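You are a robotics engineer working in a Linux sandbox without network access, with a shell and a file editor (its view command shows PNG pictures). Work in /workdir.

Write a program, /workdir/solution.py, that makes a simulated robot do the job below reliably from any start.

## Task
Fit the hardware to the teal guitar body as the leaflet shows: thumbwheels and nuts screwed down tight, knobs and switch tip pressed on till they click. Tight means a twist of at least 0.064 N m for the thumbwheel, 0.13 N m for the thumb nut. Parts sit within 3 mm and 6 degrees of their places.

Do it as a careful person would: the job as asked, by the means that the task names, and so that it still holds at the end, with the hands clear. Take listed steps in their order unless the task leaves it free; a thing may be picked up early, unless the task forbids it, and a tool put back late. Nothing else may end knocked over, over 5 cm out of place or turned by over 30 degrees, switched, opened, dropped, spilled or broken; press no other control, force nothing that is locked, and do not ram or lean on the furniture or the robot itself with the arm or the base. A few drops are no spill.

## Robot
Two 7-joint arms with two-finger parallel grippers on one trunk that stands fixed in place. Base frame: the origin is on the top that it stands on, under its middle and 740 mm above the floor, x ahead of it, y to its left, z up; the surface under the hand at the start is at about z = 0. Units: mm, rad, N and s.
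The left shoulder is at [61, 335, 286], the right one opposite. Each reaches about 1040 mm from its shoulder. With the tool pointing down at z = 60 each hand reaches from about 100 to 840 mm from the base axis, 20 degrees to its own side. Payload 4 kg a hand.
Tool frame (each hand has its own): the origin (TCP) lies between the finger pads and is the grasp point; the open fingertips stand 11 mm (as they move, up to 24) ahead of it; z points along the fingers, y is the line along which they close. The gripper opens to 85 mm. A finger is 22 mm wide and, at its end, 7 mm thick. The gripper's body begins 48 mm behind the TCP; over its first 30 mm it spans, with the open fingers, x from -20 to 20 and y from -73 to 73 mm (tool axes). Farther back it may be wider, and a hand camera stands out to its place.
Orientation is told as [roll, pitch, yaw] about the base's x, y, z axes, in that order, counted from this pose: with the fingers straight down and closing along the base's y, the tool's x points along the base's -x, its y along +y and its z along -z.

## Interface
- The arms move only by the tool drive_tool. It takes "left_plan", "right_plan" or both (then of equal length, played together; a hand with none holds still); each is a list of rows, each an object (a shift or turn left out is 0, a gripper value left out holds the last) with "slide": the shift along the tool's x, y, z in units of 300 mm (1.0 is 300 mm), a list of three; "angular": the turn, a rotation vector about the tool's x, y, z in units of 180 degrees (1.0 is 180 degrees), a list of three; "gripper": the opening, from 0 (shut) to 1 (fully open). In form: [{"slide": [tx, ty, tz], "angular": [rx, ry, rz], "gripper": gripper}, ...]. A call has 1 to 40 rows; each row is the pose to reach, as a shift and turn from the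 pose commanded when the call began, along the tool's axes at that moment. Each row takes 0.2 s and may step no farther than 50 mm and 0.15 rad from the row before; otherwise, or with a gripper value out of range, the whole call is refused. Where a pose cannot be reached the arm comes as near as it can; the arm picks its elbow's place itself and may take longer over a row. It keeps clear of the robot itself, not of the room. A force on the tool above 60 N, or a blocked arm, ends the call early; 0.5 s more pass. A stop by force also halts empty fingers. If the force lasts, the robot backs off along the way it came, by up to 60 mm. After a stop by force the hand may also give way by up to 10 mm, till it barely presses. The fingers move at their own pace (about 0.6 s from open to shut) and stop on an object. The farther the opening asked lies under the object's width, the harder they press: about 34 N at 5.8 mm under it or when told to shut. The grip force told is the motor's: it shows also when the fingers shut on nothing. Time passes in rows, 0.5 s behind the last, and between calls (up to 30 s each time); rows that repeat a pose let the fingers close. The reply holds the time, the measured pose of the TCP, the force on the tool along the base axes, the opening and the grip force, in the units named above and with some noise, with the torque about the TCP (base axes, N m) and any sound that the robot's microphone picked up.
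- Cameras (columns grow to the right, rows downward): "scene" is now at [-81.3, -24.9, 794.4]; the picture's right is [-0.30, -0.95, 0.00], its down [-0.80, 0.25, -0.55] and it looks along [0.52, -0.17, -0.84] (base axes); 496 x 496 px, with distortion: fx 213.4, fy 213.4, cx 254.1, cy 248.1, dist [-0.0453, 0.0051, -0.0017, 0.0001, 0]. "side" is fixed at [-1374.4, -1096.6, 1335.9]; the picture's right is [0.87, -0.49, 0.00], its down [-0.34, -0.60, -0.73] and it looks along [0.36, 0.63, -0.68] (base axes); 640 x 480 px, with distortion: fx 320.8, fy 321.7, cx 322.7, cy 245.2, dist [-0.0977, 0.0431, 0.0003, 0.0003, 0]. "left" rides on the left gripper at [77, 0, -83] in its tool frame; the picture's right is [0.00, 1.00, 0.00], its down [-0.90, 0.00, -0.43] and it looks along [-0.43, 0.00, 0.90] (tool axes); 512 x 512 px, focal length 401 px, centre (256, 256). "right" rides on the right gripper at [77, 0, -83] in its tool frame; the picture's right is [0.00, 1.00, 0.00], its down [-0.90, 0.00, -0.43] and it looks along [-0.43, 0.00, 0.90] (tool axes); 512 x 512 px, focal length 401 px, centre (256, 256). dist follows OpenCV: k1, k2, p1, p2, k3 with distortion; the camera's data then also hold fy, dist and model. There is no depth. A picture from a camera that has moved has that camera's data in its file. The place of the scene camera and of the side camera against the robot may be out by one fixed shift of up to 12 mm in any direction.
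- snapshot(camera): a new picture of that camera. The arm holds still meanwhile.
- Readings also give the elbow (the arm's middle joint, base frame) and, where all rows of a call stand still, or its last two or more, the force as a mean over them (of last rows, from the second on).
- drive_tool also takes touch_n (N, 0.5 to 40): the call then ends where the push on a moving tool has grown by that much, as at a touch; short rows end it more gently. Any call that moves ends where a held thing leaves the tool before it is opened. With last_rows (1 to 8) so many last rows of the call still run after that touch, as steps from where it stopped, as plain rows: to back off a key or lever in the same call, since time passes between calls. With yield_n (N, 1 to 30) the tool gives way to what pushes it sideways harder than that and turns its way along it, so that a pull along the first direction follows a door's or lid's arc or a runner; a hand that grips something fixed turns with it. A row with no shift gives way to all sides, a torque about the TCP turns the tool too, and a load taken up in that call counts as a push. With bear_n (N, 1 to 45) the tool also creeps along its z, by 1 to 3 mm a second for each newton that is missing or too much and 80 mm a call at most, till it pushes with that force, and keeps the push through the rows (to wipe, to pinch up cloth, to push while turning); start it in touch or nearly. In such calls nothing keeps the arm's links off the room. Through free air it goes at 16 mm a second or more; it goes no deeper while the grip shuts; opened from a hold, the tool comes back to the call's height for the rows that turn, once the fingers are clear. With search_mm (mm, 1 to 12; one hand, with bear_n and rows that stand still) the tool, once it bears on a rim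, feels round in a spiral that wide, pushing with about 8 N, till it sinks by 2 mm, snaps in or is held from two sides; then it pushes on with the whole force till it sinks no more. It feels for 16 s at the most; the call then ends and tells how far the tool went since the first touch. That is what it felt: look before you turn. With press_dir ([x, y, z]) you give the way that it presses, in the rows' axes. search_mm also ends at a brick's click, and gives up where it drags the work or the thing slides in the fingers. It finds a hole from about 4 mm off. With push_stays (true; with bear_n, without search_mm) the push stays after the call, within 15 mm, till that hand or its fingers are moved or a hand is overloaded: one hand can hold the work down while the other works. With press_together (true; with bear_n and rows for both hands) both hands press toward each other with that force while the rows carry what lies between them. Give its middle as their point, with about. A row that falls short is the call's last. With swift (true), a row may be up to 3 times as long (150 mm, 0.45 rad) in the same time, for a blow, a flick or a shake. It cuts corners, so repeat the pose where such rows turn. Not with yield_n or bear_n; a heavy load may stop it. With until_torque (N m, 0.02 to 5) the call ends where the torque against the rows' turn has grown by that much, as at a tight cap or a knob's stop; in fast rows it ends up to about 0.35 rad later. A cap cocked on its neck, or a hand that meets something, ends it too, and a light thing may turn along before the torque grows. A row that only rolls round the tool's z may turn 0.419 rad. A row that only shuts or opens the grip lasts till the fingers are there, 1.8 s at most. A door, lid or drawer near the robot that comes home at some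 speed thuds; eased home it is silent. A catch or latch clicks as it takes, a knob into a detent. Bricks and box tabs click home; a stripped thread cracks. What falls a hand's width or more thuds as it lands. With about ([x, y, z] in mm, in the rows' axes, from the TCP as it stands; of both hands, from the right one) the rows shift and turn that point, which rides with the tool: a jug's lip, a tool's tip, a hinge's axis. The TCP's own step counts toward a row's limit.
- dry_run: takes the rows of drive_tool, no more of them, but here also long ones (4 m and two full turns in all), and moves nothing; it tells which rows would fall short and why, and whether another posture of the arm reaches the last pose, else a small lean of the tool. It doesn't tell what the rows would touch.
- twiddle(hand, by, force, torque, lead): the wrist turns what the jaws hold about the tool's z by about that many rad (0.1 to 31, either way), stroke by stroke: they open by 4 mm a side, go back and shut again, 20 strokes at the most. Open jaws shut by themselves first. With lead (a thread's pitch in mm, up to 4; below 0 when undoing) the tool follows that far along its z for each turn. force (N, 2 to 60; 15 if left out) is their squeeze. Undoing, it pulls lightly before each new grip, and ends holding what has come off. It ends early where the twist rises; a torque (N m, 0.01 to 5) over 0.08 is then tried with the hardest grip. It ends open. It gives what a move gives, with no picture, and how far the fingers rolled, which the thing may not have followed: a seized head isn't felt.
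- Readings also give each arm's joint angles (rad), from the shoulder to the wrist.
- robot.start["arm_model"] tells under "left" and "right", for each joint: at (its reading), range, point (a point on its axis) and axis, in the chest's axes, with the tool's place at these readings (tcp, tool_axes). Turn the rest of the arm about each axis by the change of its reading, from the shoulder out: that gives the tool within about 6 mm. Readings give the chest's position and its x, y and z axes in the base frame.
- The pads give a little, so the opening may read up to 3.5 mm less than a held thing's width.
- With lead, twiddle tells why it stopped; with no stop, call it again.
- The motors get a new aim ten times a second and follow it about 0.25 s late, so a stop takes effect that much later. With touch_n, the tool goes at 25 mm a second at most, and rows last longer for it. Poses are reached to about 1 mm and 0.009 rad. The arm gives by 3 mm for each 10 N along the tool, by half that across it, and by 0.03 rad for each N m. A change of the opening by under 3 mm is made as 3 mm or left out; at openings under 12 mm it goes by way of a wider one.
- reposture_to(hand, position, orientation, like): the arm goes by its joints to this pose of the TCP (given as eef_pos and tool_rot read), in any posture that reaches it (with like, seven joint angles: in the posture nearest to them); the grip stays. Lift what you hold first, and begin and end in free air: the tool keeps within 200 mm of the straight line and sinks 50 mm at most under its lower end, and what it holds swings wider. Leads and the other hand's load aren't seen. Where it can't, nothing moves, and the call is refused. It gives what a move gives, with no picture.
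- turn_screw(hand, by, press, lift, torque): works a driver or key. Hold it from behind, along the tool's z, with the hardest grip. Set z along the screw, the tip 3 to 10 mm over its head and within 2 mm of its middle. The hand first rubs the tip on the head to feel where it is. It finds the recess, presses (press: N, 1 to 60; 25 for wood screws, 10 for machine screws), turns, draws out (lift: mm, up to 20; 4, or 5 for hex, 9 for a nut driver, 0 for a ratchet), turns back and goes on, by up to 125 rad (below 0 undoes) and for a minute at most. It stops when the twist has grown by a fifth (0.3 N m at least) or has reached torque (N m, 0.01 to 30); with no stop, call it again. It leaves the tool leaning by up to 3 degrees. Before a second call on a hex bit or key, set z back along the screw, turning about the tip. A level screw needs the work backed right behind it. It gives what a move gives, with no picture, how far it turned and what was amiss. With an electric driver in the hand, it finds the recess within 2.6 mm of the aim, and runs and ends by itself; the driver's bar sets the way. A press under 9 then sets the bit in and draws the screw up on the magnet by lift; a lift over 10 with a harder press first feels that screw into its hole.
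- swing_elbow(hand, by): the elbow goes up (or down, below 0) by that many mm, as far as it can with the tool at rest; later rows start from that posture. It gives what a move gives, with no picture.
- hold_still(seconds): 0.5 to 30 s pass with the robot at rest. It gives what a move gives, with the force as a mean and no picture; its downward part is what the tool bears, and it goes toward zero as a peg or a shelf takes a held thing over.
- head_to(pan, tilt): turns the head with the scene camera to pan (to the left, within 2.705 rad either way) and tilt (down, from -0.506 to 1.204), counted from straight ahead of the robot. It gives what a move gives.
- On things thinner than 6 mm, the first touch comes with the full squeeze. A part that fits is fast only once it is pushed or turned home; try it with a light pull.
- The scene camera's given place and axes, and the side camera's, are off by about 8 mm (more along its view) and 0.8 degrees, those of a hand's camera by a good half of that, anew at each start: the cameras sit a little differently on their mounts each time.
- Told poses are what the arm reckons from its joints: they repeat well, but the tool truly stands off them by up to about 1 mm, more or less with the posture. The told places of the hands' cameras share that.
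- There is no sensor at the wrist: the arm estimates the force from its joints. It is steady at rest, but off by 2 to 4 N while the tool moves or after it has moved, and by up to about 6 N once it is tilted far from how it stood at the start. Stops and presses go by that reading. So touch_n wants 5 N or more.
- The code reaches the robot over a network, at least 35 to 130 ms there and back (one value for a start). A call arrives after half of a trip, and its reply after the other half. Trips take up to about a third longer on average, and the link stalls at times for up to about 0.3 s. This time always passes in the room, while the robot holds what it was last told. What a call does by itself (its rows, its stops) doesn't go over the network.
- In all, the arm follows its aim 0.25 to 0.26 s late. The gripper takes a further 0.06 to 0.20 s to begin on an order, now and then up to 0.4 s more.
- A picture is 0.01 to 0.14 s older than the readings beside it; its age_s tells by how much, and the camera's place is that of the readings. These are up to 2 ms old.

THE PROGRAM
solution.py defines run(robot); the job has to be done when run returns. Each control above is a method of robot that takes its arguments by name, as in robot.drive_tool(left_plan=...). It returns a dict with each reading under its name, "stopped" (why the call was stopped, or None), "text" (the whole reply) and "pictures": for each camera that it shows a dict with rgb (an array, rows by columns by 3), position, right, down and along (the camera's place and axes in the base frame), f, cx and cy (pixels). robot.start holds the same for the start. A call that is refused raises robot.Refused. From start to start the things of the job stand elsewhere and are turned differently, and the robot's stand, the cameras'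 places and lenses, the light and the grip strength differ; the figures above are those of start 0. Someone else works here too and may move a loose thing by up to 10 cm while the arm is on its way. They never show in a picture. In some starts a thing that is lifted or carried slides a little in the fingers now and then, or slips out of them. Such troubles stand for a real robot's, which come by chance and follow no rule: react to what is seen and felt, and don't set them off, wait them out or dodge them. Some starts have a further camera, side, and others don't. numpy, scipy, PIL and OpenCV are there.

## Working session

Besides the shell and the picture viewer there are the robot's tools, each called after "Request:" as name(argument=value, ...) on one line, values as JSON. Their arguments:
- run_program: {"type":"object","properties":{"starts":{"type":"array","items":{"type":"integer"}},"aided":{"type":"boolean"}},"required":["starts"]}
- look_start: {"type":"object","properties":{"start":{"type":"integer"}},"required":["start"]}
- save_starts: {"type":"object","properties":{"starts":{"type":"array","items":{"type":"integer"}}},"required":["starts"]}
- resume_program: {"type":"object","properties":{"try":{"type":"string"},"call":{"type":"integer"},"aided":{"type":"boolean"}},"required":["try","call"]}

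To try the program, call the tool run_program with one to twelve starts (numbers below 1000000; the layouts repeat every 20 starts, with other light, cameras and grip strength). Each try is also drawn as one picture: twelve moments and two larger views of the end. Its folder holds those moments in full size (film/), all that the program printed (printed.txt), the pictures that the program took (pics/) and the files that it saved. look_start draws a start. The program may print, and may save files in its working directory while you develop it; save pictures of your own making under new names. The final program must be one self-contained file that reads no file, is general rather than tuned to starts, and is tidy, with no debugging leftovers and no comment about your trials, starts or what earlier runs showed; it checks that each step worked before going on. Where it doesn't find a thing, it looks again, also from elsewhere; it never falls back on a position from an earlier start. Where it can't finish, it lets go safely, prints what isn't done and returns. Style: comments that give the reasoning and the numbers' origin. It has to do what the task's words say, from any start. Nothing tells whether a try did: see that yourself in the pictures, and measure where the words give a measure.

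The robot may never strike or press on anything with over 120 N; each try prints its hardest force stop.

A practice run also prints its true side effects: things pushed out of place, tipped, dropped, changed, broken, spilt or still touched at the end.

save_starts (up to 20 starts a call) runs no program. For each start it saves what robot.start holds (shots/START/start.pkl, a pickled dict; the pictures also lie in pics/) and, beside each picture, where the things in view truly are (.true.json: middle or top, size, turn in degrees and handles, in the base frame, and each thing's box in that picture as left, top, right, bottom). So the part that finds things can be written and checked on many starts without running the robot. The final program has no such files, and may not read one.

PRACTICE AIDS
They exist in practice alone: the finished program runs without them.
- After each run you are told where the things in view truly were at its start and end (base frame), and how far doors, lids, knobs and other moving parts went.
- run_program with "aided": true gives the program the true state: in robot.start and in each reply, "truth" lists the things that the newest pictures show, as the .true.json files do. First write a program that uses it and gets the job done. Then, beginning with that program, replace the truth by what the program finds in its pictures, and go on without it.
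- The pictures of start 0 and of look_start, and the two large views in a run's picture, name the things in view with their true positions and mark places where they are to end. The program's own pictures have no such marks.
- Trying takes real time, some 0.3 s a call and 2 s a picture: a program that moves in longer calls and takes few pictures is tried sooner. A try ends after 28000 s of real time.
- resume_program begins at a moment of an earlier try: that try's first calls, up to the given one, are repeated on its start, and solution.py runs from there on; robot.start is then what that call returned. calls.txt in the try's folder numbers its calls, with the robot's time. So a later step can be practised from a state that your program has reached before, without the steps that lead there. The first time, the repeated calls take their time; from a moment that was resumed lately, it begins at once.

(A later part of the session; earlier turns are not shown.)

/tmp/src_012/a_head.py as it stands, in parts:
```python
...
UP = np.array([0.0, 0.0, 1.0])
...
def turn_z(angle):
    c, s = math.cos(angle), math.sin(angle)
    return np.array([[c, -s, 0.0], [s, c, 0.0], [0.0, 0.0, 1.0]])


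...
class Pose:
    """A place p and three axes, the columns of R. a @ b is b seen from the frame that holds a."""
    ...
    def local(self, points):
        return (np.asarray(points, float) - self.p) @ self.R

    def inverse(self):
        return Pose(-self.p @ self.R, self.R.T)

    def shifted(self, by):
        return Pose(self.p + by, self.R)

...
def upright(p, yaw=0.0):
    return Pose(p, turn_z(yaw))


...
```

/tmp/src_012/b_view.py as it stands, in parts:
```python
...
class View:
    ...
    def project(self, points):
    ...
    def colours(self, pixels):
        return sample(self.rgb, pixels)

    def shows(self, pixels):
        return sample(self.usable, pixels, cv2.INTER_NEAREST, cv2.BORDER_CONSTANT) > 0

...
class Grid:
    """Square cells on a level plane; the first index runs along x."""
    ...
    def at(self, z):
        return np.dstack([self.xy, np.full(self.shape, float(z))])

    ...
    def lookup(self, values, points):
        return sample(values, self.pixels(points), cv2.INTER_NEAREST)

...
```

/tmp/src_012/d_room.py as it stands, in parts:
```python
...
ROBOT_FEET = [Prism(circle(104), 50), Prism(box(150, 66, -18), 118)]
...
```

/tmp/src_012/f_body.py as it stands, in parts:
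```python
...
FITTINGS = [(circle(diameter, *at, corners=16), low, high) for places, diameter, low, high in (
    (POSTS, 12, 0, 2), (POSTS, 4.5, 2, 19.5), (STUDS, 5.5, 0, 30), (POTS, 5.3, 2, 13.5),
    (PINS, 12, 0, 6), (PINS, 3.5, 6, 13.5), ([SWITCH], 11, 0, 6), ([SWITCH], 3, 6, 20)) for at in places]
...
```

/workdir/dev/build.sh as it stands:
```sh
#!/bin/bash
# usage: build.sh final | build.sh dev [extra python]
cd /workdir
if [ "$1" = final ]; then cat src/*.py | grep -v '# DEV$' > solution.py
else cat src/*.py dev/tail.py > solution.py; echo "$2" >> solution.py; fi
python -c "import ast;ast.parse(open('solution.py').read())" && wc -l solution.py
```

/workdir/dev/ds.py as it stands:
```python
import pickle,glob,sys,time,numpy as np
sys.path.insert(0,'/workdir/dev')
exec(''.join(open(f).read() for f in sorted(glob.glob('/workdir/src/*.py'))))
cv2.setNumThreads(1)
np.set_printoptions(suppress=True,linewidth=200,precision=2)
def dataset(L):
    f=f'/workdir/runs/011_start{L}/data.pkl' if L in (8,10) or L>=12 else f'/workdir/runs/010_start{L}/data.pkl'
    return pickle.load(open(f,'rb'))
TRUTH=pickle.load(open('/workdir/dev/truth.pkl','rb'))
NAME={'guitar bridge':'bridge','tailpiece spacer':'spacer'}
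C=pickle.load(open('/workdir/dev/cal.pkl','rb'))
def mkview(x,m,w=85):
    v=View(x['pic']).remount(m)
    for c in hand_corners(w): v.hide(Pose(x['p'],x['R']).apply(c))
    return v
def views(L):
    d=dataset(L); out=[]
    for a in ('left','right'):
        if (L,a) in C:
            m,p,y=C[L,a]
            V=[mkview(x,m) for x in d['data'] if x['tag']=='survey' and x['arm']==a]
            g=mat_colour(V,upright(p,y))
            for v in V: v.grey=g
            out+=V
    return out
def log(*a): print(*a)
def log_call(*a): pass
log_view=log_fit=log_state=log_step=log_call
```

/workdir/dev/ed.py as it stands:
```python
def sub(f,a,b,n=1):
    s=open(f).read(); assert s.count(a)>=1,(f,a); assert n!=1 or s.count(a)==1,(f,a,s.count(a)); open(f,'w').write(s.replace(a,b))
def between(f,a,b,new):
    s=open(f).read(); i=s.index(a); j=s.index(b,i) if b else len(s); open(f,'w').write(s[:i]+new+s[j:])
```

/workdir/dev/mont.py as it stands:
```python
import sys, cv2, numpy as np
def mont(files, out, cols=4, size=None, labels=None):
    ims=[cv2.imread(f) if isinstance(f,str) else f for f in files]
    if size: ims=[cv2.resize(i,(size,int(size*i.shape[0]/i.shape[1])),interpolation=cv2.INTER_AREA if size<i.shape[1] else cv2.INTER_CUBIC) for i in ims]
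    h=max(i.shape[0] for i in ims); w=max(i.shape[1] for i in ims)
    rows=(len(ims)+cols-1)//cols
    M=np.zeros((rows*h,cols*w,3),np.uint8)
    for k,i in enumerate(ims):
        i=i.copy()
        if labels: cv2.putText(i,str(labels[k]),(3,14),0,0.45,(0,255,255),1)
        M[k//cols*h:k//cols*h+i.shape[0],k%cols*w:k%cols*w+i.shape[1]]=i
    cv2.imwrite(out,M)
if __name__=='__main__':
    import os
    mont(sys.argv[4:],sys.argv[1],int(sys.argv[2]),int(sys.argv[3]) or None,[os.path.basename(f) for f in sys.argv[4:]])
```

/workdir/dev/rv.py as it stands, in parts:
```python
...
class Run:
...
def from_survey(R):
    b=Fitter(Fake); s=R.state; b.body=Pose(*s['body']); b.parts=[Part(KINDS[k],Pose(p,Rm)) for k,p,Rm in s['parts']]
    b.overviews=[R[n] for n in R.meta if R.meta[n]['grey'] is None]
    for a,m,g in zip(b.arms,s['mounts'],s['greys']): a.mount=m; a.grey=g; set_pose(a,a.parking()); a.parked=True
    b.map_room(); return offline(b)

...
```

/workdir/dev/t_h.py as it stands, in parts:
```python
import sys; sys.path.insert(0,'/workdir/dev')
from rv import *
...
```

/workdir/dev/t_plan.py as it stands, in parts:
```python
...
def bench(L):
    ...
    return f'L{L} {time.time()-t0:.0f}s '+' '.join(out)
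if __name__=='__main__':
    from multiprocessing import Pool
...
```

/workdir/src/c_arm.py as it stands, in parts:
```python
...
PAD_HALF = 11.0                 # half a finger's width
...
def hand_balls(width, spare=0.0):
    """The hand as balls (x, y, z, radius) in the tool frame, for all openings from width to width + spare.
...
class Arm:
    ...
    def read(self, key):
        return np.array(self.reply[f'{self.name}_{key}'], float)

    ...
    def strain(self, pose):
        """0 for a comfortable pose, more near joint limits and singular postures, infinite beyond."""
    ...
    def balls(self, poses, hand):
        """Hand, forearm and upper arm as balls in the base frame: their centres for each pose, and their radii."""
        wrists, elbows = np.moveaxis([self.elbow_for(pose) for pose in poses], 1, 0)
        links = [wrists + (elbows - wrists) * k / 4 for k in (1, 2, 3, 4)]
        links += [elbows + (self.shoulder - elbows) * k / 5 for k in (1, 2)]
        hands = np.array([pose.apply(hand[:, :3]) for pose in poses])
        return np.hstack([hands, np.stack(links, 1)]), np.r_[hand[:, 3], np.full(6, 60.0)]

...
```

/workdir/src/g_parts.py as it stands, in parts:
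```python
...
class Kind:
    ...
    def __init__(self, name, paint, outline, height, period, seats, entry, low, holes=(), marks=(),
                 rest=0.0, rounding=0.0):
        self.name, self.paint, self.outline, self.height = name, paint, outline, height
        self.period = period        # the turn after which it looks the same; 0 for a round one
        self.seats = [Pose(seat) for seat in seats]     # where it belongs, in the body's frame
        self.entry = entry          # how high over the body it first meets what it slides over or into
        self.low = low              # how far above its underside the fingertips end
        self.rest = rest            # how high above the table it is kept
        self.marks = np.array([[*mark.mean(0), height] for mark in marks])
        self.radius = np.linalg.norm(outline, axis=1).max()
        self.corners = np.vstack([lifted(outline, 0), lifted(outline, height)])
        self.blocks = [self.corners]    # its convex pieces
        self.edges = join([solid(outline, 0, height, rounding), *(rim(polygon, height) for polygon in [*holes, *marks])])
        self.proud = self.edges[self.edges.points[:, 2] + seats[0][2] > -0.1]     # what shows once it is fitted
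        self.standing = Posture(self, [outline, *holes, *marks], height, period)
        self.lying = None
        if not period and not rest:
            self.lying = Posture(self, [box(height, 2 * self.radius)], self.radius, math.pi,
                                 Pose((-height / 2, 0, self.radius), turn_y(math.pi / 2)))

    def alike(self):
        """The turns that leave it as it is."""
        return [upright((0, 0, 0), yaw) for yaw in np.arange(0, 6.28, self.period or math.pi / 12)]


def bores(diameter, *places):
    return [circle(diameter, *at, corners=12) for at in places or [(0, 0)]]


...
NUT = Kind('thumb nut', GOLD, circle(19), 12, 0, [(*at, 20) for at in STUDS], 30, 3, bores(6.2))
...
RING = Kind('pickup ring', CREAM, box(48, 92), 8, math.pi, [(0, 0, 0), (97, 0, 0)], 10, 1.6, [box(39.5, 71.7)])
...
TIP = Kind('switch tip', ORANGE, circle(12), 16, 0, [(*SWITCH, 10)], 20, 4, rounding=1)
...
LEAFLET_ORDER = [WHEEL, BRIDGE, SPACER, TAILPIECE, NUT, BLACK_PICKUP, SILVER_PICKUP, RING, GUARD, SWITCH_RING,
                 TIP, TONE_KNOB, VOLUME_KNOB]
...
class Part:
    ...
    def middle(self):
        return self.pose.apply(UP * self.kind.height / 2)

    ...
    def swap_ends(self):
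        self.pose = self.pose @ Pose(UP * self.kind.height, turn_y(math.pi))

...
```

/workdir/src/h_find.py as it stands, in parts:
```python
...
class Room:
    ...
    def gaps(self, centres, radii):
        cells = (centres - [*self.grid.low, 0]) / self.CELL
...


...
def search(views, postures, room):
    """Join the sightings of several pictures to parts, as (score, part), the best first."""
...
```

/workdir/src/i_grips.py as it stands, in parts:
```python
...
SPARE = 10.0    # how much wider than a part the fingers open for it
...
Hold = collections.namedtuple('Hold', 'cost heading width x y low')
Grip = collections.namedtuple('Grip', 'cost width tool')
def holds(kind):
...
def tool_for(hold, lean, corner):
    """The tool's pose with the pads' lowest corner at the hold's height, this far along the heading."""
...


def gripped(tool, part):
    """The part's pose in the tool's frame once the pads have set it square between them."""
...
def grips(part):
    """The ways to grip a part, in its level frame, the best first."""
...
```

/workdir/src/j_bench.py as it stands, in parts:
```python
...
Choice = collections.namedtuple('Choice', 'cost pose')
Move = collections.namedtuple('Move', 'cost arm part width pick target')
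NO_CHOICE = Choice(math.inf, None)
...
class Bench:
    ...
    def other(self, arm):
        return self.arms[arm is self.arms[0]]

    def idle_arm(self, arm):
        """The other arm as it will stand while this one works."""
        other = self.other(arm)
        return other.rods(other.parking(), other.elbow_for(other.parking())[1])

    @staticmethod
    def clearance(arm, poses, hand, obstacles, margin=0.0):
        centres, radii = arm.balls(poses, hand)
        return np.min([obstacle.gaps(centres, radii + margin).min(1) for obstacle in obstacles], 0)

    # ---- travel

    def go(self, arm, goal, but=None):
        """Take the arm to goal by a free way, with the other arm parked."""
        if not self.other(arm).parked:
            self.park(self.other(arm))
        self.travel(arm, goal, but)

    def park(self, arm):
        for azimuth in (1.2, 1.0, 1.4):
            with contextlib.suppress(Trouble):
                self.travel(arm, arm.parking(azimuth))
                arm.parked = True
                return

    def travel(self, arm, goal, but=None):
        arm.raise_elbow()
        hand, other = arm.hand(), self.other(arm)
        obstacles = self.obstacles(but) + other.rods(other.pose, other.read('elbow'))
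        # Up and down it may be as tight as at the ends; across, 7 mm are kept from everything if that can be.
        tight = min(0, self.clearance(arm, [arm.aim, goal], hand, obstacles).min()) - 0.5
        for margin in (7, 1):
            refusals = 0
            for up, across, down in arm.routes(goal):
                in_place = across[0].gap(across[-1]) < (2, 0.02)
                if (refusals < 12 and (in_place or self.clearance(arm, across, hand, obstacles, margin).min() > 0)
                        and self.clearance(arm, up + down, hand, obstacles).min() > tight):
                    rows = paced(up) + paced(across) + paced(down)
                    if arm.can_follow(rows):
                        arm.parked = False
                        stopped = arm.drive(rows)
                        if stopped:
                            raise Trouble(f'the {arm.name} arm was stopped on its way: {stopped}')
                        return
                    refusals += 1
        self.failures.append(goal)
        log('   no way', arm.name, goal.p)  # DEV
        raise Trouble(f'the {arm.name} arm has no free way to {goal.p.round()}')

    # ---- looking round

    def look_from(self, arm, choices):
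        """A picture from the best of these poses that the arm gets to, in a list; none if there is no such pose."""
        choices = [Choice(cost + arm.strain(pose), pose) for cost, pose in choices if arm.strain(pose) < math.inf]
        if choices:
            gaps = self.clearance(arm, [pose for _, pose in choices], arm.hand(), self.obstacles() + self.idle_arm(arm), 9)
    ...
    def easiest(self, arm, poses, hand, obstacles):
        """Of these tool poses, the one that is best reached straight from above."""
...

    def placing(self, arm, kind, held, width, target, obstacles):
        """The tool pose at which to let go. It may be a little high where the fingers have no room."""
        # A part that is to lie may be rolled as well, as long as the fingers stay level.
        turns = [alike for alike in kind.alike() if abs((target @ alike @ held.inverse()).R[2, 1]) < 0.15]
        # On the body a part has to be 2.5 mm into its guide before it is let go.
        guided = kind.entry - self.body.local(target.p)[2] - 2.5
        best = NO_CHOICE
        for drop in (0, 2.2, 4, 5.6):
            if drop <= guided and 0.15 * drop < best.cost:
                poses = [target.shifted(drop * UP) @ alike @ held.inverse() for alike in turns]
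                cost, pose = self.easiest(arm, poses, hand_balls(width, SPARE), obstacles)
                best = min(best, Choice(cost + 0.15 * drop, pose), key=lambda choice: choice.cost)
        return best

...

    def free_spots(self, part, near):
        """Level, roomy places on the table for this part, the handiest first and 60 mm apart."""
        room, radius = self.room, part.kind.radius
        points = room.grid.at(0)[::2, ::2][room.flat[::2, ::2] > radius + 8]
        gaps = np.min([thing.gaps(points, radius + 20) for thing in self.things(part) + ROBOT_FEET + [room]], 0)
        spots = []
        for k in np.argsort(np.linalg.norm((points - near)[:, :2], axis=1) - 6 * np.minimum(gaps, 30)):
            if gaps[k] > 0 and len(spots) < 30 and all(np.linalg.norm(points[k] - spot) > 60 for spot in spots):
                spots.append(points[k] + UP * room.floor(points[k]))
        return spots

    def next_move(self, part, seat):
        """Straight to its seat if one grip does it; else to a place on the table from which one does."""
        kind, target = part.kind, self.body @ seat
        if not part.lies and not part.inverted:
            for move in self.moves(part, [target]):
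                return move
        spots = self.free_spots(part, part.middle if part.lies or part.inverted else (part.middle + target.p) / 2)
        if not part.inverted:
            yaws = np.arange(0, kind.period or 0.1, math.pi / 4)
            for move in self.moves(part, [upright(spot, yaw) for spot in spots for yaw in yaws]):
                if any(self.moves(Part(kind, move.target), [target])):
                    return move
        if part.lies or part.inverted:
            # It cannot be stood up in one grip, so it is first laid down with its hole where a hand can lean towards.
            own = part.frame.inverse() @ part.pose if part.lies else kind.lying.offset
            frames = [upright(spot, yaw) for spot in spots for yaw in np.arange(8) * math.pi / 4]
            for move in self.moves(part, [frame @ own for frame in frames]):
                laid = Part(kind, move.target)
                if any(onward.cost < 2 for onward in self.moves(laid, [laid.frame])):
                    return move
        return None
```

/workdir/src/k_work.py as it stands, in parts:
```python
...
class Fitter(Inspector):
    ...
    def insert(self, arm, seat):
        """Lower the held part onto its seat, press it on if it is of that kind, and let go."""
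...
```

```bash
cd /workdir; cat /tmp/plan.txt | tail -n +4; pkill -f t_plan.py; sed -i 's/for drop in (0, 2.2, 4, 5.6):/for drop in (0, 2.2, 4, 5.6, 6.8):/' src/j_bench.py; cat dev/t_why.py; (timeout 2000 python dev/t_plan.py 2 1 13 5 17 19 10 12 > /tmp/plan.txt 2>&1 &) ; sleep 150; cat /tmp/plan.txt
```

```text
from t_plan import *
from mont import mont
T=[];lab=[]
def why(L,kind):
    b=bench(L)
    for k in LEAFLET_ORDER[:LEAFLET_ORDER.index(kind)]:
        for p,s in zip([p for p in b.parts if p.kind is k],k.seats): p.seat=s; p.pose=b.body@s
    for part in [p for p in b.parts if p.kind is kind]:
        obs=b.obstacles(part); best=[]
        names=['feet']*len(ROBOT_FEET)+['mast']*2+['body']+['fit']*len(FITTINGS)+['plank']*len(b.plank)+[p.kind.name for p in b.parts if p is not part]+['room','table','mat']
        for g in grips(part):
            for a in b.arms:
                for al in ([Pose()] if part.lies else kind.alike()):
                    pose=part.frame@al@g.tool; st=max(a.strain(pose),a.strain(pose.shifted(50*UP)))
                    if st<99:
                        c,r=a.balls([pose.shifted(x*UP) for x in (0,15,40,75)],hand_balls(g.width,SPARE))
                        G=np.array([o.gaps(c,r).min(0) for o in obs]); i,j=np.unravel_index(G.argmin(),G.shape)
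                        best.append((round(G.min(),1),a.name,round(g.cost,2),round(math.asin(pose.R[2,0]),2),names[i],hand_balls(g.width,SPARE)[min(j,38)].round().tolist()))
        best.sort(key=lambda x:-x[0]); print(L,kind.name,part.middle,b.body.local(part.middle),len(best),best[:2], 'spots',len(b.free_spots(part,part.middle)))
        if not best or best[0][0]<0:
            V=[v for v in views(L) if v.shows(v.project(part.middle[None]))[0]]; V.sort(key=lambda v:np.linalg.norm((v.camera.p-part.middle)[:2]))
            G=Grid(part.middle[:2]-150,part.middle[:2]+150,1.2); im=np.clip(V[0].colours(V[0].project(G.at(5))),0,255).astype(np.uint8)[...,::-1].copy()
            h=b.room.grid.lookup(b.room.heights.astype(np.float32),G.at(0)); im[h>0]=im[h>0]*.6+.4*cv2.applyColorMap(np.clip(h*.9,0,255).astype(np.uint8),cv2.COLORMAP_JET)[h>0]
            T.append(im[::-1,::-1].copy()); lab.append(f'{L} {kind.name}')
for L,k in ((2,BRIDGE),(3,TIP),(6,TIP),(9,TIP),(15,TIP),(16,TIP),(19,TIP),(8,SPACER),(8,RING),(9,RING),(17,BLACK_PICKUP),(18,VOLUME_KNOB)): why(L,k)
mont(T,'dev/v/a.png',6,None,lab)
L2 36s thuel:l0.6T0.6 thuel:l1.9/l-0.45T0.6 brige:l3.7/l0.15/w14 spaer:r1.3 spaer:r1.0 taice:l0.7/w18 thuut:r1.0T0.7 thuut:l1.5/l-0.15T0.7 briup:r0.9/w70 necup:r1.3/l-0.30/w70 picng:r2.1/d7/w10 picng:l1.6/w48 picrd:r1.7/d4/w45 swing:r1.7/d2 swiip:l0.5>r2.2/l0.84/d2>l1.7 tonob:r0.5 tonob:l1.2/l-0.15 volob:r0.5 volob:r0.7
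L1 49s thuel:r0.6T0.6 thuel:l1.4/l-0.15T0.6 brige:l0.1/w14 spaer:r1.3 spaer:r1.0 taice:r0.1/w18 thuut:l1.1T0.7 thuut:l1.2T0.7 bridg:- neck :- picng:r2.9/d7/w10 picku:- pickg:- switc:- swiip:l0.8/d2>r1.5/l1.08>l1.8 tonob:l0.4 tonob:r0.5 volob:r0.2 volob:r0.5
L13 45s thuel:r0.8T0.6 thuel:r1.2T0.6 brige:r0.1/w14 spaer:r1.0 spaer:l1.3 taice:l0.2/w18 thuut:l0.8T0.7 thuut:l1.6/l-0.30T0.7 briup:r2.5/l-0.45/w70 necup:r0.2/w38 picng:r1.9/d7/w10 picng:r2.1/l-0.30/w48 picrd:r2.6/l-0.30/w43 swing:r1.7/d2 swiip:l0.5>r2.1/l1.08>r2.4/l0.30 tonob:r0.2 tonob:r0.3 volob:r0.8/l-0.15 volob:r1.4/l-0.15
L5 7s thuel:l0.7T0.6 thuel:l1.1T0.6 brige:r0.6/w14 spaer:r1.0 spaer:l1.6 taice:l0.1/w18 thuut:l0.8T0.7 thuut:l1.4/l-0.15T0.7 briup:l1.0/w70 necup:l0.4/w70 picng:l1.7/d7/w10 picng:r2.2/d7/w10 picrd:r1.4/d4/w45 swing:r1.9/d2 swiip:NONE tonob:l0.7 tonob:l0.8/l-0.15 volob:l0.2 volob:r1.3/l-0.15
```

```bash
cd /workdir; cat > dev/t_tip.py <<'EOF'
import sys; sys.path.insert(0,'/workdir/dev')
from rv import *
for name in sys.argv[1:]:
    R=Run(name); t=time.time(); b=from_survey(R)
    F=search(b.overviews,[(TIP.standing,1),(TIP.lying,1),(NUT.standing,1)],b.room)
    print(name,[(round(float(s),2),p.kind.name,p.middle.round().tolist(),p.lies) for s,p in F[:5]],round(time.time()-t))
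    tip=[p for p in b.parts if p.kind is TIP][0]; tip.ends_known=True
    for k in LEAFLET_ORDER[:LEAFLET_ORDER.index(TIP)]:
        for p,s in zip([p for p in b.parts if p.kind is k],k.seats): p.seat=s; p.pose=b.body@s
    for swap in (0,1):
        if swap: tip.swap_ends()
        t=time.time(); m=b.next_move(tip,TIP.seats[0]); print('  ',tip.middle,m and (round(m.cost,2),m.arm.name,m.target.p,m.target.R[2,2].round(2)),round(time.time()-t,1), len(b.free_spots(tip,tip.middle)))
EOF
python dev/t_tip.py 012_start5 012_start2 012_start8 012_start9 012_start13; cat /tmp/plan.txt | tail -n +5
```

```text
Still running in the background as job /tmp/bash_jobs.1000/f083b64baa21 (pid 4950).
```

```bash
cat /tmp/bash_jobs.1000/f083b64baa21/stdout; cat /tmp/plan.txt | tail -n +5; top -bn1 | head -12
```

```text
L17 170s thuel:l1.1T0.6 thuel:r2.4/l-0.45T0.6 brige:r2.6/l0.30/w14 spaer:r1.4/l0.15 spaer:l1.8/l-0.15 taice:l3.3/l-0.45/w18 thuut:l0.9T0.7 thuut:r1.5/l0.15T0.7 briup:r1.8/l-0.45/w70 necup:r0.1/w38 picng:l2.1/d7/w10 picng:r1.6/w48 picrd:r1.4/d4/w45 swing:r2.0/d2 swiip:NONE tonob:l1.4/l-0.15 tonob:l1.5/l-0.30 volob:l0.4 volob:l0.8/l-0.15
L19 9s thuel:l0.9T0.6 thuel:l1.1T0.6 brige:r4.3/l0.60/w14 spaer:r1.4 spaer:l1.8/l-0.15 taice:r1.1/l0.15/w18 thuut:r1.2/l0.15T0.7 thuut:l1.1T0.7 briup:l1.0/w70 necup:l0.3/w38 picng:r2.1/d7/w10 picng:r2.0/w48 picrd:r1.4/d4/w45 swing:r2.2/d2 swiip:NONE tonob:r1.3/l0.30 tonob:l1.5/l-0.30 volob:r0.5 volob:r0.7
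L10 57s thuel:r0.7T0.6 thuel:r0.6T0.6 brige:r0.3/w14 spaer:r1.0 spaer:r1.1 taice:l1.0/w18 thuut:r1.1T0.7 thuut:r3.2/l-0.45T0.7 bridg:- necup:r3.9/l-0.45/w38 picng:NONE picku:- pickg:- switc:- swiip:r0.2>r1.8/l1.08>r1.2 tonob:r0.2 tonob:r1.3/l-0.15 volob:l1.1 volob:l1.9/l-0.45
L12 55s thuel:l0.7T0.6 thuel:l1.6/l-0.30T0.6 brige:l0.5/w14 spaer:l1.0 spaer:l2.3/l-0.45 taice:r0.5/w18 thuut:r0.9T0.7 thuut:r0.7T0.7 bridg:- neck :- picku:- picku:- pickg:- switc:- swiip:l3.4/l-0.15/d2>r2.2/l1.08>r1.9/l-0.15 tonob:r0.9/l-0.15 tonob:r0.9 volob:l0.5 volob:l0.3
top - 12:46:59 up  3:32,  0 users,  load average: 1.00, 1.13, 1.00
Tasks: 82 total, 2 running, 80 sleep, 0 d-sleep, 0 stopped, 0 zombie
%Cpu(s): 51.3 us,  0.0 sy,  0.0 ni, 48.7 id,  0.0 wa,  0.0 hi,  0.0 si,  0.0 st 
MiB Mem :   3984.7 total,   3396.0 free,    616.0 used,    193.4 buff/cache     
MiB Swap:      0.0 total,      0.0 free,      0.0 used.   3368.7 avail Mem 

  PID USER      PR  NI    VIRT    RES    SHR S  %CPU  %MEM     TIME+ COMMAND
 4953 agent     20   0  755536 360860  51304 R  99.2   8.8   9:27.34 python3.13
    1 root      10 -10   66064  13912   9956 S   0.0   0.3   0:44.07 process_a+
    2 root      20   0       0      0      0 S   0.0   0.0   0:00.00 kthreadd
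    3 root      20   0       0      0      0 S   0.0   0.0   0:00.00 pool_work+
    4 root       0 -20       0      0      0 I   0.0   0.0   0:00.00 kworker/R+
```

```bash
cd /workdir; kill -INT 4953; sleep 2; cat /tmp/bash_jobs.1000/f083b64baa21/stdout; tail -20 /tmp/bash_jobs.1000/f083b64baa21/stderr | grep File
```

```text
012_start5 [(0.94, 'thumb nut', [429.0, 377.0, 7.0], np.False_), (0.89, 'thumb nut', [293.0, 419.0, 7.0], np.False_), (0.84, 'switch tip', [169.0, 361.0, 7.0], np.True_), (0.69, 'thumb nut', [574.0, 288.0, 7.0], np.False_), (0.6, 'switch tip', [170.0, 362.0, 9.0], np.False_)] 14
   [169.03 361.04   6.05] None 0.3 30
   [169.03 361.04   6.05] None 0.2 30
012_start2 [(0.96, 'thumb nut', [559.0, 406.0, 7.0], np.False_), (0.9, 'thumb nut', [141.0, 142.0, 7.0], np.False_), (0.82, 'switch tip', [462.0, 340.0, 7.0], np.True_), (0.58, 'switch tip', [463.0, 341.0, 9.0], np.False_), (0.56, 'thumb nut', [194.0, 442.0, 7.0], np.False_)] 13
   [461.62 340.18   8.05] None 149.6 30
   [461.62 340.18   8.05] None 128.1 30
012_start8 [(0.95, 'thumb nut', [467.0, 214.0, 7.0], np.False_), (0.91, 'thumb nut', [509.0, 206.0, 7.0], np.False_), (0.82, 'switch tip', [354.0, 225.0, 7.0], np.True_), (0.64, 'thumb nut', [288.0, 197.0, 7.0], np.False_), (0.61, 'thumb nut', [241.0, 180.0, 7.0], np.False_)] 8
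   [354.2  224.69   8.05] (0.89, 'left', array([608.  , 215.95,   6.05]), np.float64(0.0)) 147.8 30
L17 170s thuel:l1.1T0.6 thuel:r2.4/l-0.45T0.6 brige:r2.6/l0.30/w14 spaer:r1.4/l0.15 spaer:l1.8/l-0.15 taice:l3.3/l-0.45/w18 thuut:l0.9T0.7 thuut:r1.5/l0.15T0.7 briup:r1.8/l-0.45/w70 necup:r0.1/w38 picng:l2.1/d7/w10 picng:r1.6/w48 picrd:r1.4/d4/w45 swing:r2.0/d2 swiip:NONE tonob:l1.4/l-0.15 tonob:l1.5/l-0.30 volob:l0.4 volob:l0.8/l-0.15
L19 9s thuel:l0.9T0.6 thuel:l1.1T0.6 brige:r4.3/l0.60/w14 spaer:r1.4 spaer:l1.8/l-0.15 taice:r1.1/l0.15/w18 thuut:r1.2/l0.15T0.7 thuut:l1.1T0.7 briup:l1.0/w70 necup:l0.3/w38 picng:r2.1/d7/w10 picng:r2.0/w48 picrd:r1.4/d4/w45 swing:r2.2/d2 swiip:NONE tonob:r1.3/l0.30 tonob:l1.5/l-0.30 volob:r0.5 volob:r0.7
L10 57s thuel:r0.7T0.6 thuel:r0.6T0.6 brige:r0.3/w14 spaer:r1.0 spaer:r1.1 taice:l1.0/w18 thuut:r1.1T0.7 thuut:r3.2/l-0.45T0.7 bridg:- necup:r3.9/l-0.45/w38 picng:NONE picku:- pickg:- switc:- swiip:r0.2>r1.8/l1.08>r1.2 tonob:r0.2 tonob:r1.3/l-0.15 volob:l1.1 volob:l1.9/l-0.45
L12 55s thuel:l0.7T0.6 thuel:l1.6/l-0.30T0.6 brige:l0.5/w14 spaer:l1.0 spaer:l2.3/l-0.45 taice:r0.5/w18 thuut:r0.9T0.7 thuut:r0.7T0.7 bridg:- neck :- picku:- picku:- pickg:- switc:- swiip:l3.4/l-0.15/d2>r2.2/l1.08>r1.9/l-0.15 tonob:r0.9/l-0.15 tonob:r0.9 volob:l0.5 volob:l0.3
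  File "/workdir/dev/t_tip.py", line 12, in <module>
  File "<string>", line 1622, in next_move
  File "<string>", line 1589, in moves
  File "<string>", line 1569, in placing
  File "<string>", line 1541, in easiest
  File "<string>", line 1331, in clearance
  File "<string>", line 573, in gaps
```

```bash
cd /workdir; python - <<'EOF'
import sys; sys.path.insert(0,'dev')
from ed import *
f='src/j_bench.py'
between(f,"    def placing(self","    def free_spots",'''    @staticmethod
    def releases(kind, held, target):
        """The tool poses that put a part held like this at target, with the hand on top and the fingers level."""
        _, across, along = (target.R[2] @ kind.turns @ held.R.T).T
        return [target @ Pose(R=axes) @ held.inverse() for axes in kind.turns[(abs(across) < 0.15) & (along < -0.44)]]

    def placing(self, arm, kind, held, width, target, obstacles):
        """The tool pose at which to let go. It may be a little high where the fingers have no room."""
        # On the body a part has to be 2.5 mm into its guide before it is let go.
        guided = kind.entry - self.body.local(target.p)[2] - 2.5
        best, poses = NO_CHOICE, self.releases(kind, held, target)
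        for drop in (0, 2.2, 4, 5.6, 6.8):
            if drop <= guided and 0.15 * drop < best.cost:
                cost, pose = self.easiest(arm, [pose.shifted(drop * UP) for pose in poses],
                                          hand_balls(width, SPARE), obstacles)
                best = min(best, Choice(cost + 0.15 * drop, pose), key=lambda choice: choice.cost)
        return best

    def moves(self, part, targets):
        """For each of the targets that the part can be taken to in one grip, the easiest way to do so."""
        obstacles, options, frame = self.obstacles(part), grips(part), part.frame
        turns = [frame] if part.lies else [frame @ alike for alike in part.kind.alike]
        nominal = [(frame @ grip.tool).inverse() @ part.pose for grip in options]

        @functools.cache
        def picking(k, arm):
            poses = [turned @ options[k].tool for turned in turns]
            return self.easiest(arm, poses, hand_balls(options[k].width, SPARE), obstacles)

        for target in targets:
            best = Move(math.inf, None, part, 0, None, target)
            for (k, grip), arm in itertools.product(enumerate(options), self.arms):
                cost = grip.cost + 0.3 * arm.parked
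                if (cost < best.cost and self.releases(part.kind, nominal[k], target)
                        and cost + picking(k, arm).cost < best.cost):
                    picking_cost, pick = picking(k, arm)
                    cost += picking_cost + self.placing(arm, part.kind, gripped(pick, part), grip.width, target, obstacles).cost
                    if cost < best.cost:
                        best = Move(cost, arm, part, grip.width, pick, target)
            if best.arm:
                yield best

''')
between(f,"            frames = [upright(spot, yaw) for spot in spots","        return None",'''            laid = [Part(kind, upright(spot, yaw) @ own) for spot in spots[:12] for yaw in np.arange(8) * math.pi / 4]
            ranked = sorted((onward.cost + k / 100, k) for k, other in enumerate(laid)
                            for onward in self.moves(other, [other.frame]))
            return next(self.moves(part, [laid[k].pose for _, k in ranked[:20]]), None)
''')
f='src/g_parts.py'
between(f,"\n    def alike(self):","\n\ndef bores","")
sub(f,"""        self.seats = [Pose(seat)""","""        self.turns = np.array([turn_z(yaw) for yaw in np.arange(0, 6.28, period or math.pi / 12)])
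        self.alike = [Pose(R=axes) for axes in self.turns]
        self.seats = [Pose(seat)""")
import glob
for g in glob.glob('src/*.py')+glob.glob('dev/t_plan.py')+['dev/t_why.py']:
    s=open(g).read(); open(g,'w').write(s.replace('.alike()','.alike'))
EOF
sed -n '/^class Kind/,/^def bores/p' src/g_parts.py | tail -14
cat > dev/t_why2.py <<'EOF'
from t_plan import *
from mont import mont
T=[];lab=[]
def why(b,V,part,L):
        kind=part.kind
        obs=b.obstacles(part); best=[]
        names=['feet']*len(ROBOT_FEET)+['mast']*2+['body']+['fit']*len(FITTINGS)+['plank']*len(b.plank)+[p.kind.name for p in b.parts if p is not part]+['room','table','mat']
        for g in grips(part):
            for a in b.arms:
                for al in ([Pose()] if part.lies else kind.alike):
                    pose=part.frame@al@g.tool; st=max(a.strain(pose),a.strain(pose.shifted(50*UP)))
                    if st<99:
                        H=hand_balls(g.width,SPARE)
                        c,r=a.balls([pose.shifted(x*UP) for x in (0,15,40,75)],H)
                        G=np.array([o.gaps(c,r).min(0) for o in obs+b.idle_arm(a)]); i,j=np.unravel_index(G.argmin(),G.shape)
                        best.append((round(float(G.min()),1),a.name,round(float(g.cost),2),round(math.asin(pose.R[2,0]),2),(names+['idle']*3)[i],H[j].round().tolist() if j<len(H) else 'link'))
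        best.sort(key=lambda x:-x[0]); print(L,kind.name,part.middle,round(part.frame.yaw,2),len(best),best[:4])
        V=[v for v in V if v.shows(v.project(part.middle[None]))[0]]; V.sort(key=lambda v:np.linalg.norm((v.camera.p-part.middle)[:2]))
        G=Grid(part.middle[:2]-150,part.middle[:2]+150,.8); im=np.clip(V[0].colours(V[0].project(G.at(5))),0,255).astype(np.uint8)[...,::-1].copy()
        h=b.room.grid.lookup(b.room.heights.astype(np.float32),G.at(0)); im[h>0]=im[h>0]*.6+.4*cv2.applyColorMap(np.clip(h*.9,0,255).astype(np.uint8),cv2.COLORMAP_JET)[h>0]
        T.append(im[::-1,::-1].copy()); lab.append(f'{L} {kind.name}')
if __name__=='__main__':
  for L,kind in ((5,TIP),(17,TIP),(19,TIP),(10,RING)):
    b=bench(L)
    for k in LEAFLET_ORDER[:LEAFLET_ORDER.index(kind)]:
        for p,s in zip([p for p in b.parts if p.kind is k],k.seats): p.seat=s; p.pose=b.body@s
    for part in [p for p in b.parts if p.kind is kind]: why(b,views(L),part,L)
  mont(T,'dev/v/a.png',4,None,lab)
EOF
python dev/t_why2.py
```

```text
        self.marks = np.array([[*mark.mean(0), height] for mark in marks])
        self.radius = np.linalg.norm(outline, axis=1).max()
        self.corners = np.vstack([lifted(outline, 0), lifted(outline, height)])
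        self.blocks = [self.corners]    # its convex pieces
        self.edges = join([solid(outline, 0, height, rounding), *(rim(polygon, height) for polygon in [*holes, *marks])])
        self.proud = self.edges[self.edges.points[:, 2] + seats[0][2] > -0.1]     # what shows once it is fitted
        self.standing = Posture(self, [outline, *holes, *marks], height, period)
        self.lying = None
        if not period and not rest:
            self.lying = Posture(self, [box(height, 2 * self.radius)], self.radius, math.pi,
                                 Pose((-height / 2, 0, self.radius), turn_y(math.pi / 2)))


def bores(diameter, *places):
5 switch tip [177.88 359.17   6.05] 0.9 16 [(-1.0, 'right', 0.68, 0.15, 'mat', [-11.0, 8.0, 24.0, 1.0]), (-1.0, 'right', 0.68, -0.15, 'mat', [11.0, -8.0, 24.0, 1.0]), (-1.0, 'right', 1.05, 0.3, 'mat', [-11.0, 8.0, 24.0, 1.0]), (-1.0, 'right', 1.05, -0.3, 'mat', [11.0, -8.0, 24.0, 1.0])]
17 switch tip [468.34 390.1    8.05] 0.97 23 [(12.0, 'left', 0.0, 0.0, 'table', [-11.0, -6.0, 24.0, 1.0]), (12.0, 'left', 0.0, 0.0, 'table', [-11.0, -8.0, 24.0, 1.0]), (12.0, 'left', 0.0, 0.0, 'table', [-11.0, -6.0, 24.0, 1.0]), (12.0, 'left', 0.0, 0.0, 'table', [-11.0, -8.0, 24.0, 1.0])]
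19 switch tip [417.62 516.55   6.05] 1.12 22 [(-1.0, 'left', 0.68, -0.15, 'mat', [11.0, 8.0, 24.0, 1.0]), (-1.0, 'left', 1.05, -0.3, 'mat', [11.0, 8.0, 24.0, 1.0]), (-2.4, 'left', 1.05, 0.3, 'room', [85.0, 0.0, -97.0, 24.0]), (-6.2, 'left', 0.55, 0.0, 'room', [-34.0, 0.0, -103.0, 30.0])]
10 pickup ring [ 285.33 -419.26    6.  ] 1.67 16 [(-21.1, 'right', 0.6, 0.0, 'room', [0.0, 0.0, -150.0, 47.0]), (-21.1, 'right', 0.6, 0.0, 'room', [0.0, 0.0, -150.0, 47.0]), (-22.5, 'right', 1.48, -0.15, 'room', [85.0, 0.0, -97.0, 24.0]), (-22.5, 'right', 2.03, -0.15, 'room', [85.0, 0.0, -97.0, 24.0])]
```

View /workdir/dev/v/a.png

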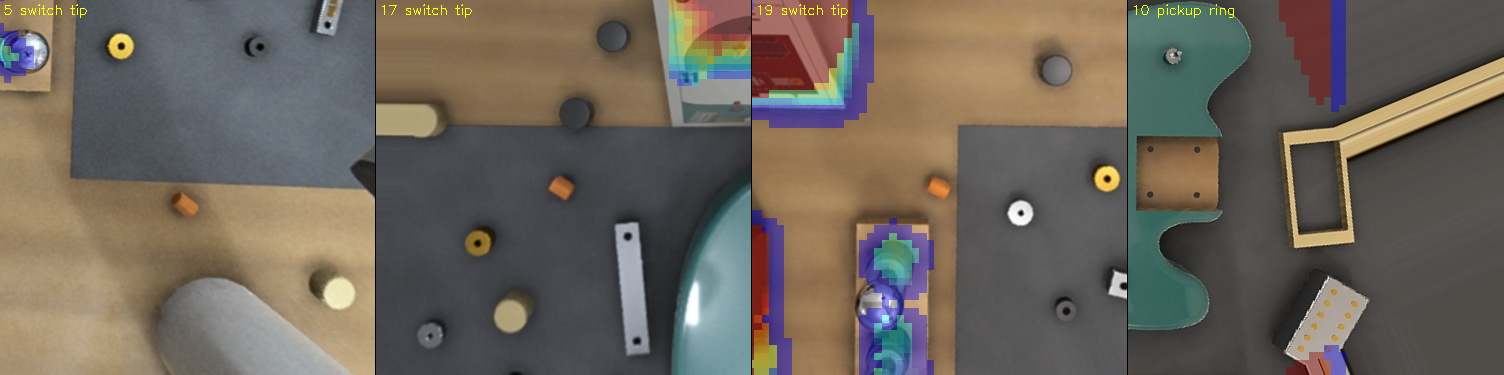

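```bash
cd /workdir; python - <<'EOF'
import sys; sys.path.insert(0,'dev')
from ed import *
f='src/i_grips.py'
between(f,"def grips(part):",None,'''def grips(part):
    """The ways to grip a part, in its level frame, the best first."""
    kind, found, choices = part.kind, [], holds(part.kind)
    # The fingertips reach 3 mm down a standing part, or half way; at a lying one 2 mm past its axis.
    highest = middle_highest = kind.height - min(3, kind.height / 2)
    if part.lies:
        highest, middle_highest = kind.radius - 2, kind.radius - 0.4
        choices = [Hold(0, heading, width, 0, 0, max(1.3, kind.radius - 8))
                   for heading, width in zip(np.arange(4) * math.pi / 2, [choices[0].width, kind.height] * 2)]
    # Raised by 2.2 mm the fingertips clear the mat's edge beside a part on the bare table.
    for hold, rise in itertools.product(choices, (0, 2.2, 4)):
        hold = hold._replace(cost=hold.cost + rise / 4, low=hold.low + rise)
        if hold.low > highest:
            continue
        for lean in (0, 0.15, -0.15, 0.3, -0.3, 0.45, -0.45, 0.6):
            # A leaning pad reaches deepest at its corner, so the corner is brought to 6 mm from the middle.
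            corner = -math.copysign(6 if lean else PAD_HALF, lean)
            if hold.low + 6 * math.tan(abs(lean)) <= middle_highest:
                found.append(Grip(hold.cost + 0.3 * bool(lean) + 2.5 * abs(lean), hold.width, tool_for(hold, lean, corner)))
        if part.lies and hold.heading == math.pi:
            # Taken at 62 degrees towards its hole, it stands on the hole when the hand leans 28 degrees
            # the other way. The pads cover 6.5 mm of its length and stay clear of the table both times.
            for lean in (1.08, 0.96, 0.84):
                corner = 6.5 - kind.height / 2 - (kind.radius - hold.low) / math.tan(lean)
                found.append(Grip(hold.cost + 0.5 + 3 * (1.08 - lean), hold.width, tool_for(hold, lean, corner)))
    return sorted(found, key=lambda grip: grip.cost)
''')
EOF
(timeout 500 python dev/t_plan.py 5 17 19 2 > /tmp/plan.txt 2>&1 &) ; timeout 500 python -u dev/t_tip.py 012_start5 012_start2 012_start8 ; cat /tmp/plan.txt
```

```text
012_start5 [(0.94, 'thumb nut', [429.0, 377.0, 7.0], np.False_), (0.89, 'thumb nut', [293.0, 419.0, 7.0], np.False_), (0.84, 'switch tip', [169.0, 361.0, 7.0], np.True_), (0.69, 'thumb nut', [574.0, 288.0, 7.0], np.False_), (0.6, 'switch tip', [170.0, 362.0, 9.0], np.False_)] 15
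   [169.03 361.04   6.05] (2.47, 'right', array([222.34, 356.57,   8.05]), np.float64(0.0)) 6.1 30
   [169.03 361.04   6.05] (1.93, 'right', array([222.34, 356.57,   8.05]), np.float64(-0.0)) 6.3 30
012_start2 [(0.96, 'thumb nut', [559.0, 406.0, 7.0], np.False_), (0.9, 'thumb nut', [141.0, 142.0, 7.0], np.False_), (0.82, 'switch tip', [462.0, 340.0, 7.0], np.True_), (0.58, 'switch tip', [463.0, 341.0, 9.0], np.False_), (0.56, 'thumb nut', [194.0, 442.0, 7.0], np.False_)] 12
   [461.62 340.18   8.05] (0.4, 'left', array([512.  , 303.97,   8.05]), np.float64(0.0)) 4.0 30
   [461.62 340.18   8.05] (0.51, 'left', array([512.  , 303.97,   8.05]), np.float64(-0.0)) 3.5 30
012_start8 [(0.95, 'thumb nut', [467.0, 214.0, 7.0], np.False_), (0.91, 'thumb nut', [509.0, 206.0, 7.0], np.False_), (0.82, 'switch tip', [354.0, 225.0, 7.0], np.True_), (0.64, 'thumb nut', [288.0, 197.0, 7.0], np.False_), (0.61, 'thumb nut', [241.0, 180.0, 7.0], np.False_)] 8
   [354.2  224.69   8.05] (0.35, 'right', array([296.  , 227.95,   8.05]), np.float64(0.0)) 5.8 30
   [354.2  224.69   8.05] (0.56, 'right', array([296.  , 227.95,   8.05]), np.float64(-0.0)) 5.7 30
L5 18s thuel:l0.7T0.6 thuel:l1.1T0.6 brige:r0.6/w14 spaer:r1.0 spaer:l1.6 taice:l0.1/w18 thuut:l0.8T0.7 thuut:l1.4/l-0.15T0.7 briup:l1.0/w70 necup:l0.4/w70 picng:l1.7/d7/w10 picng:r2.2/d7/w10 picrd:r1.4/d4/w45 swing:r1.9/d2 swiip:r1.5/l0.15>r1.9/l1.08/d2>r1.7/l-0.15 tonob:l0.7 tonob:l0.8/l-0.15 volob:l0.2 volob:r1.3/l-0.15
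L17 22s thuel:l1.1T0.6 thuel:r2.4/l-0.45T0.6 brige:r2.6/l0.30/w14 spaer:r1.4/l0.15 spaer:l1.8/l-0.15 taice:l3.3/l-0.45/w18 thuut:l0.9T0.7 thuut:r1.5/l0.15T0.7 briup:r1.8/l-0.45/w70 necup:r0.1/w38 picng:l2.1/d7/w10 picng:r1.6/w48 picrd:r1.4/d4/w45 swing:r2.0/d2 swiip:l0.6>r3.1/l0.84/d2>l1.5 tonob:l1.1/l-0.15 tonob:l1.5/l-0.30 volob:l0.4 volob:l0.8/l-0.15
L19 19s thuel:l0.9T0.6 thuel:l1.1T0.6 brige:r4.3/l0.60/w14 spaer:r1.4 spaer:l1.8/l-0.15 taice:r1.1/l0.15/w18 thuut:r1.2/l0.15T0.7 thuut:l1.1T0.7 briup:l1.0/w70 necup:l0.3/w38 picng:r2.1/d7/w10 picng:r2.0/w48 picrd:r1.4/d4/w45 swing:r2.2/d2 swiip:l2.7/l-0.15>r2.2/l0.84/d2>l1.9/l-0.15 tonob:l1.2/l-0.30 tonob:r1.6/l0.30 volob:r0.2 volob:r0.7
L2 17s thuel:l0.6T0.6 thuel:l1.9/l-0.45T0.6 brige:l3.7/l0.15/w14 spaer:r1.3 spaer:r1.0 taice:l0.7/w18 thuut:r1.0T0.7 thuut:l1.5/l-0.15T0.7 briup:r0.9/w70 necup:r1.3/l-0.30/w70 picng:r2.1/d7/w10 picng:l1.6/w48 picrd:r1.7/d4/w45 swing:r1.7/d2 swiip:l0.5>r2.2/l0.84/d2>l1.7 tonob:r0.5 tonob:l1.2/l-0.15 volob:r0.5 volob:r0.7
```

```bash
cd /workdir; dev/build.sh dev "def only(f): return [BLACK_PICKUP, SILVER_PICKUP, TIP, TONE_KNOB]"
```

```text
2145 solution.py
```

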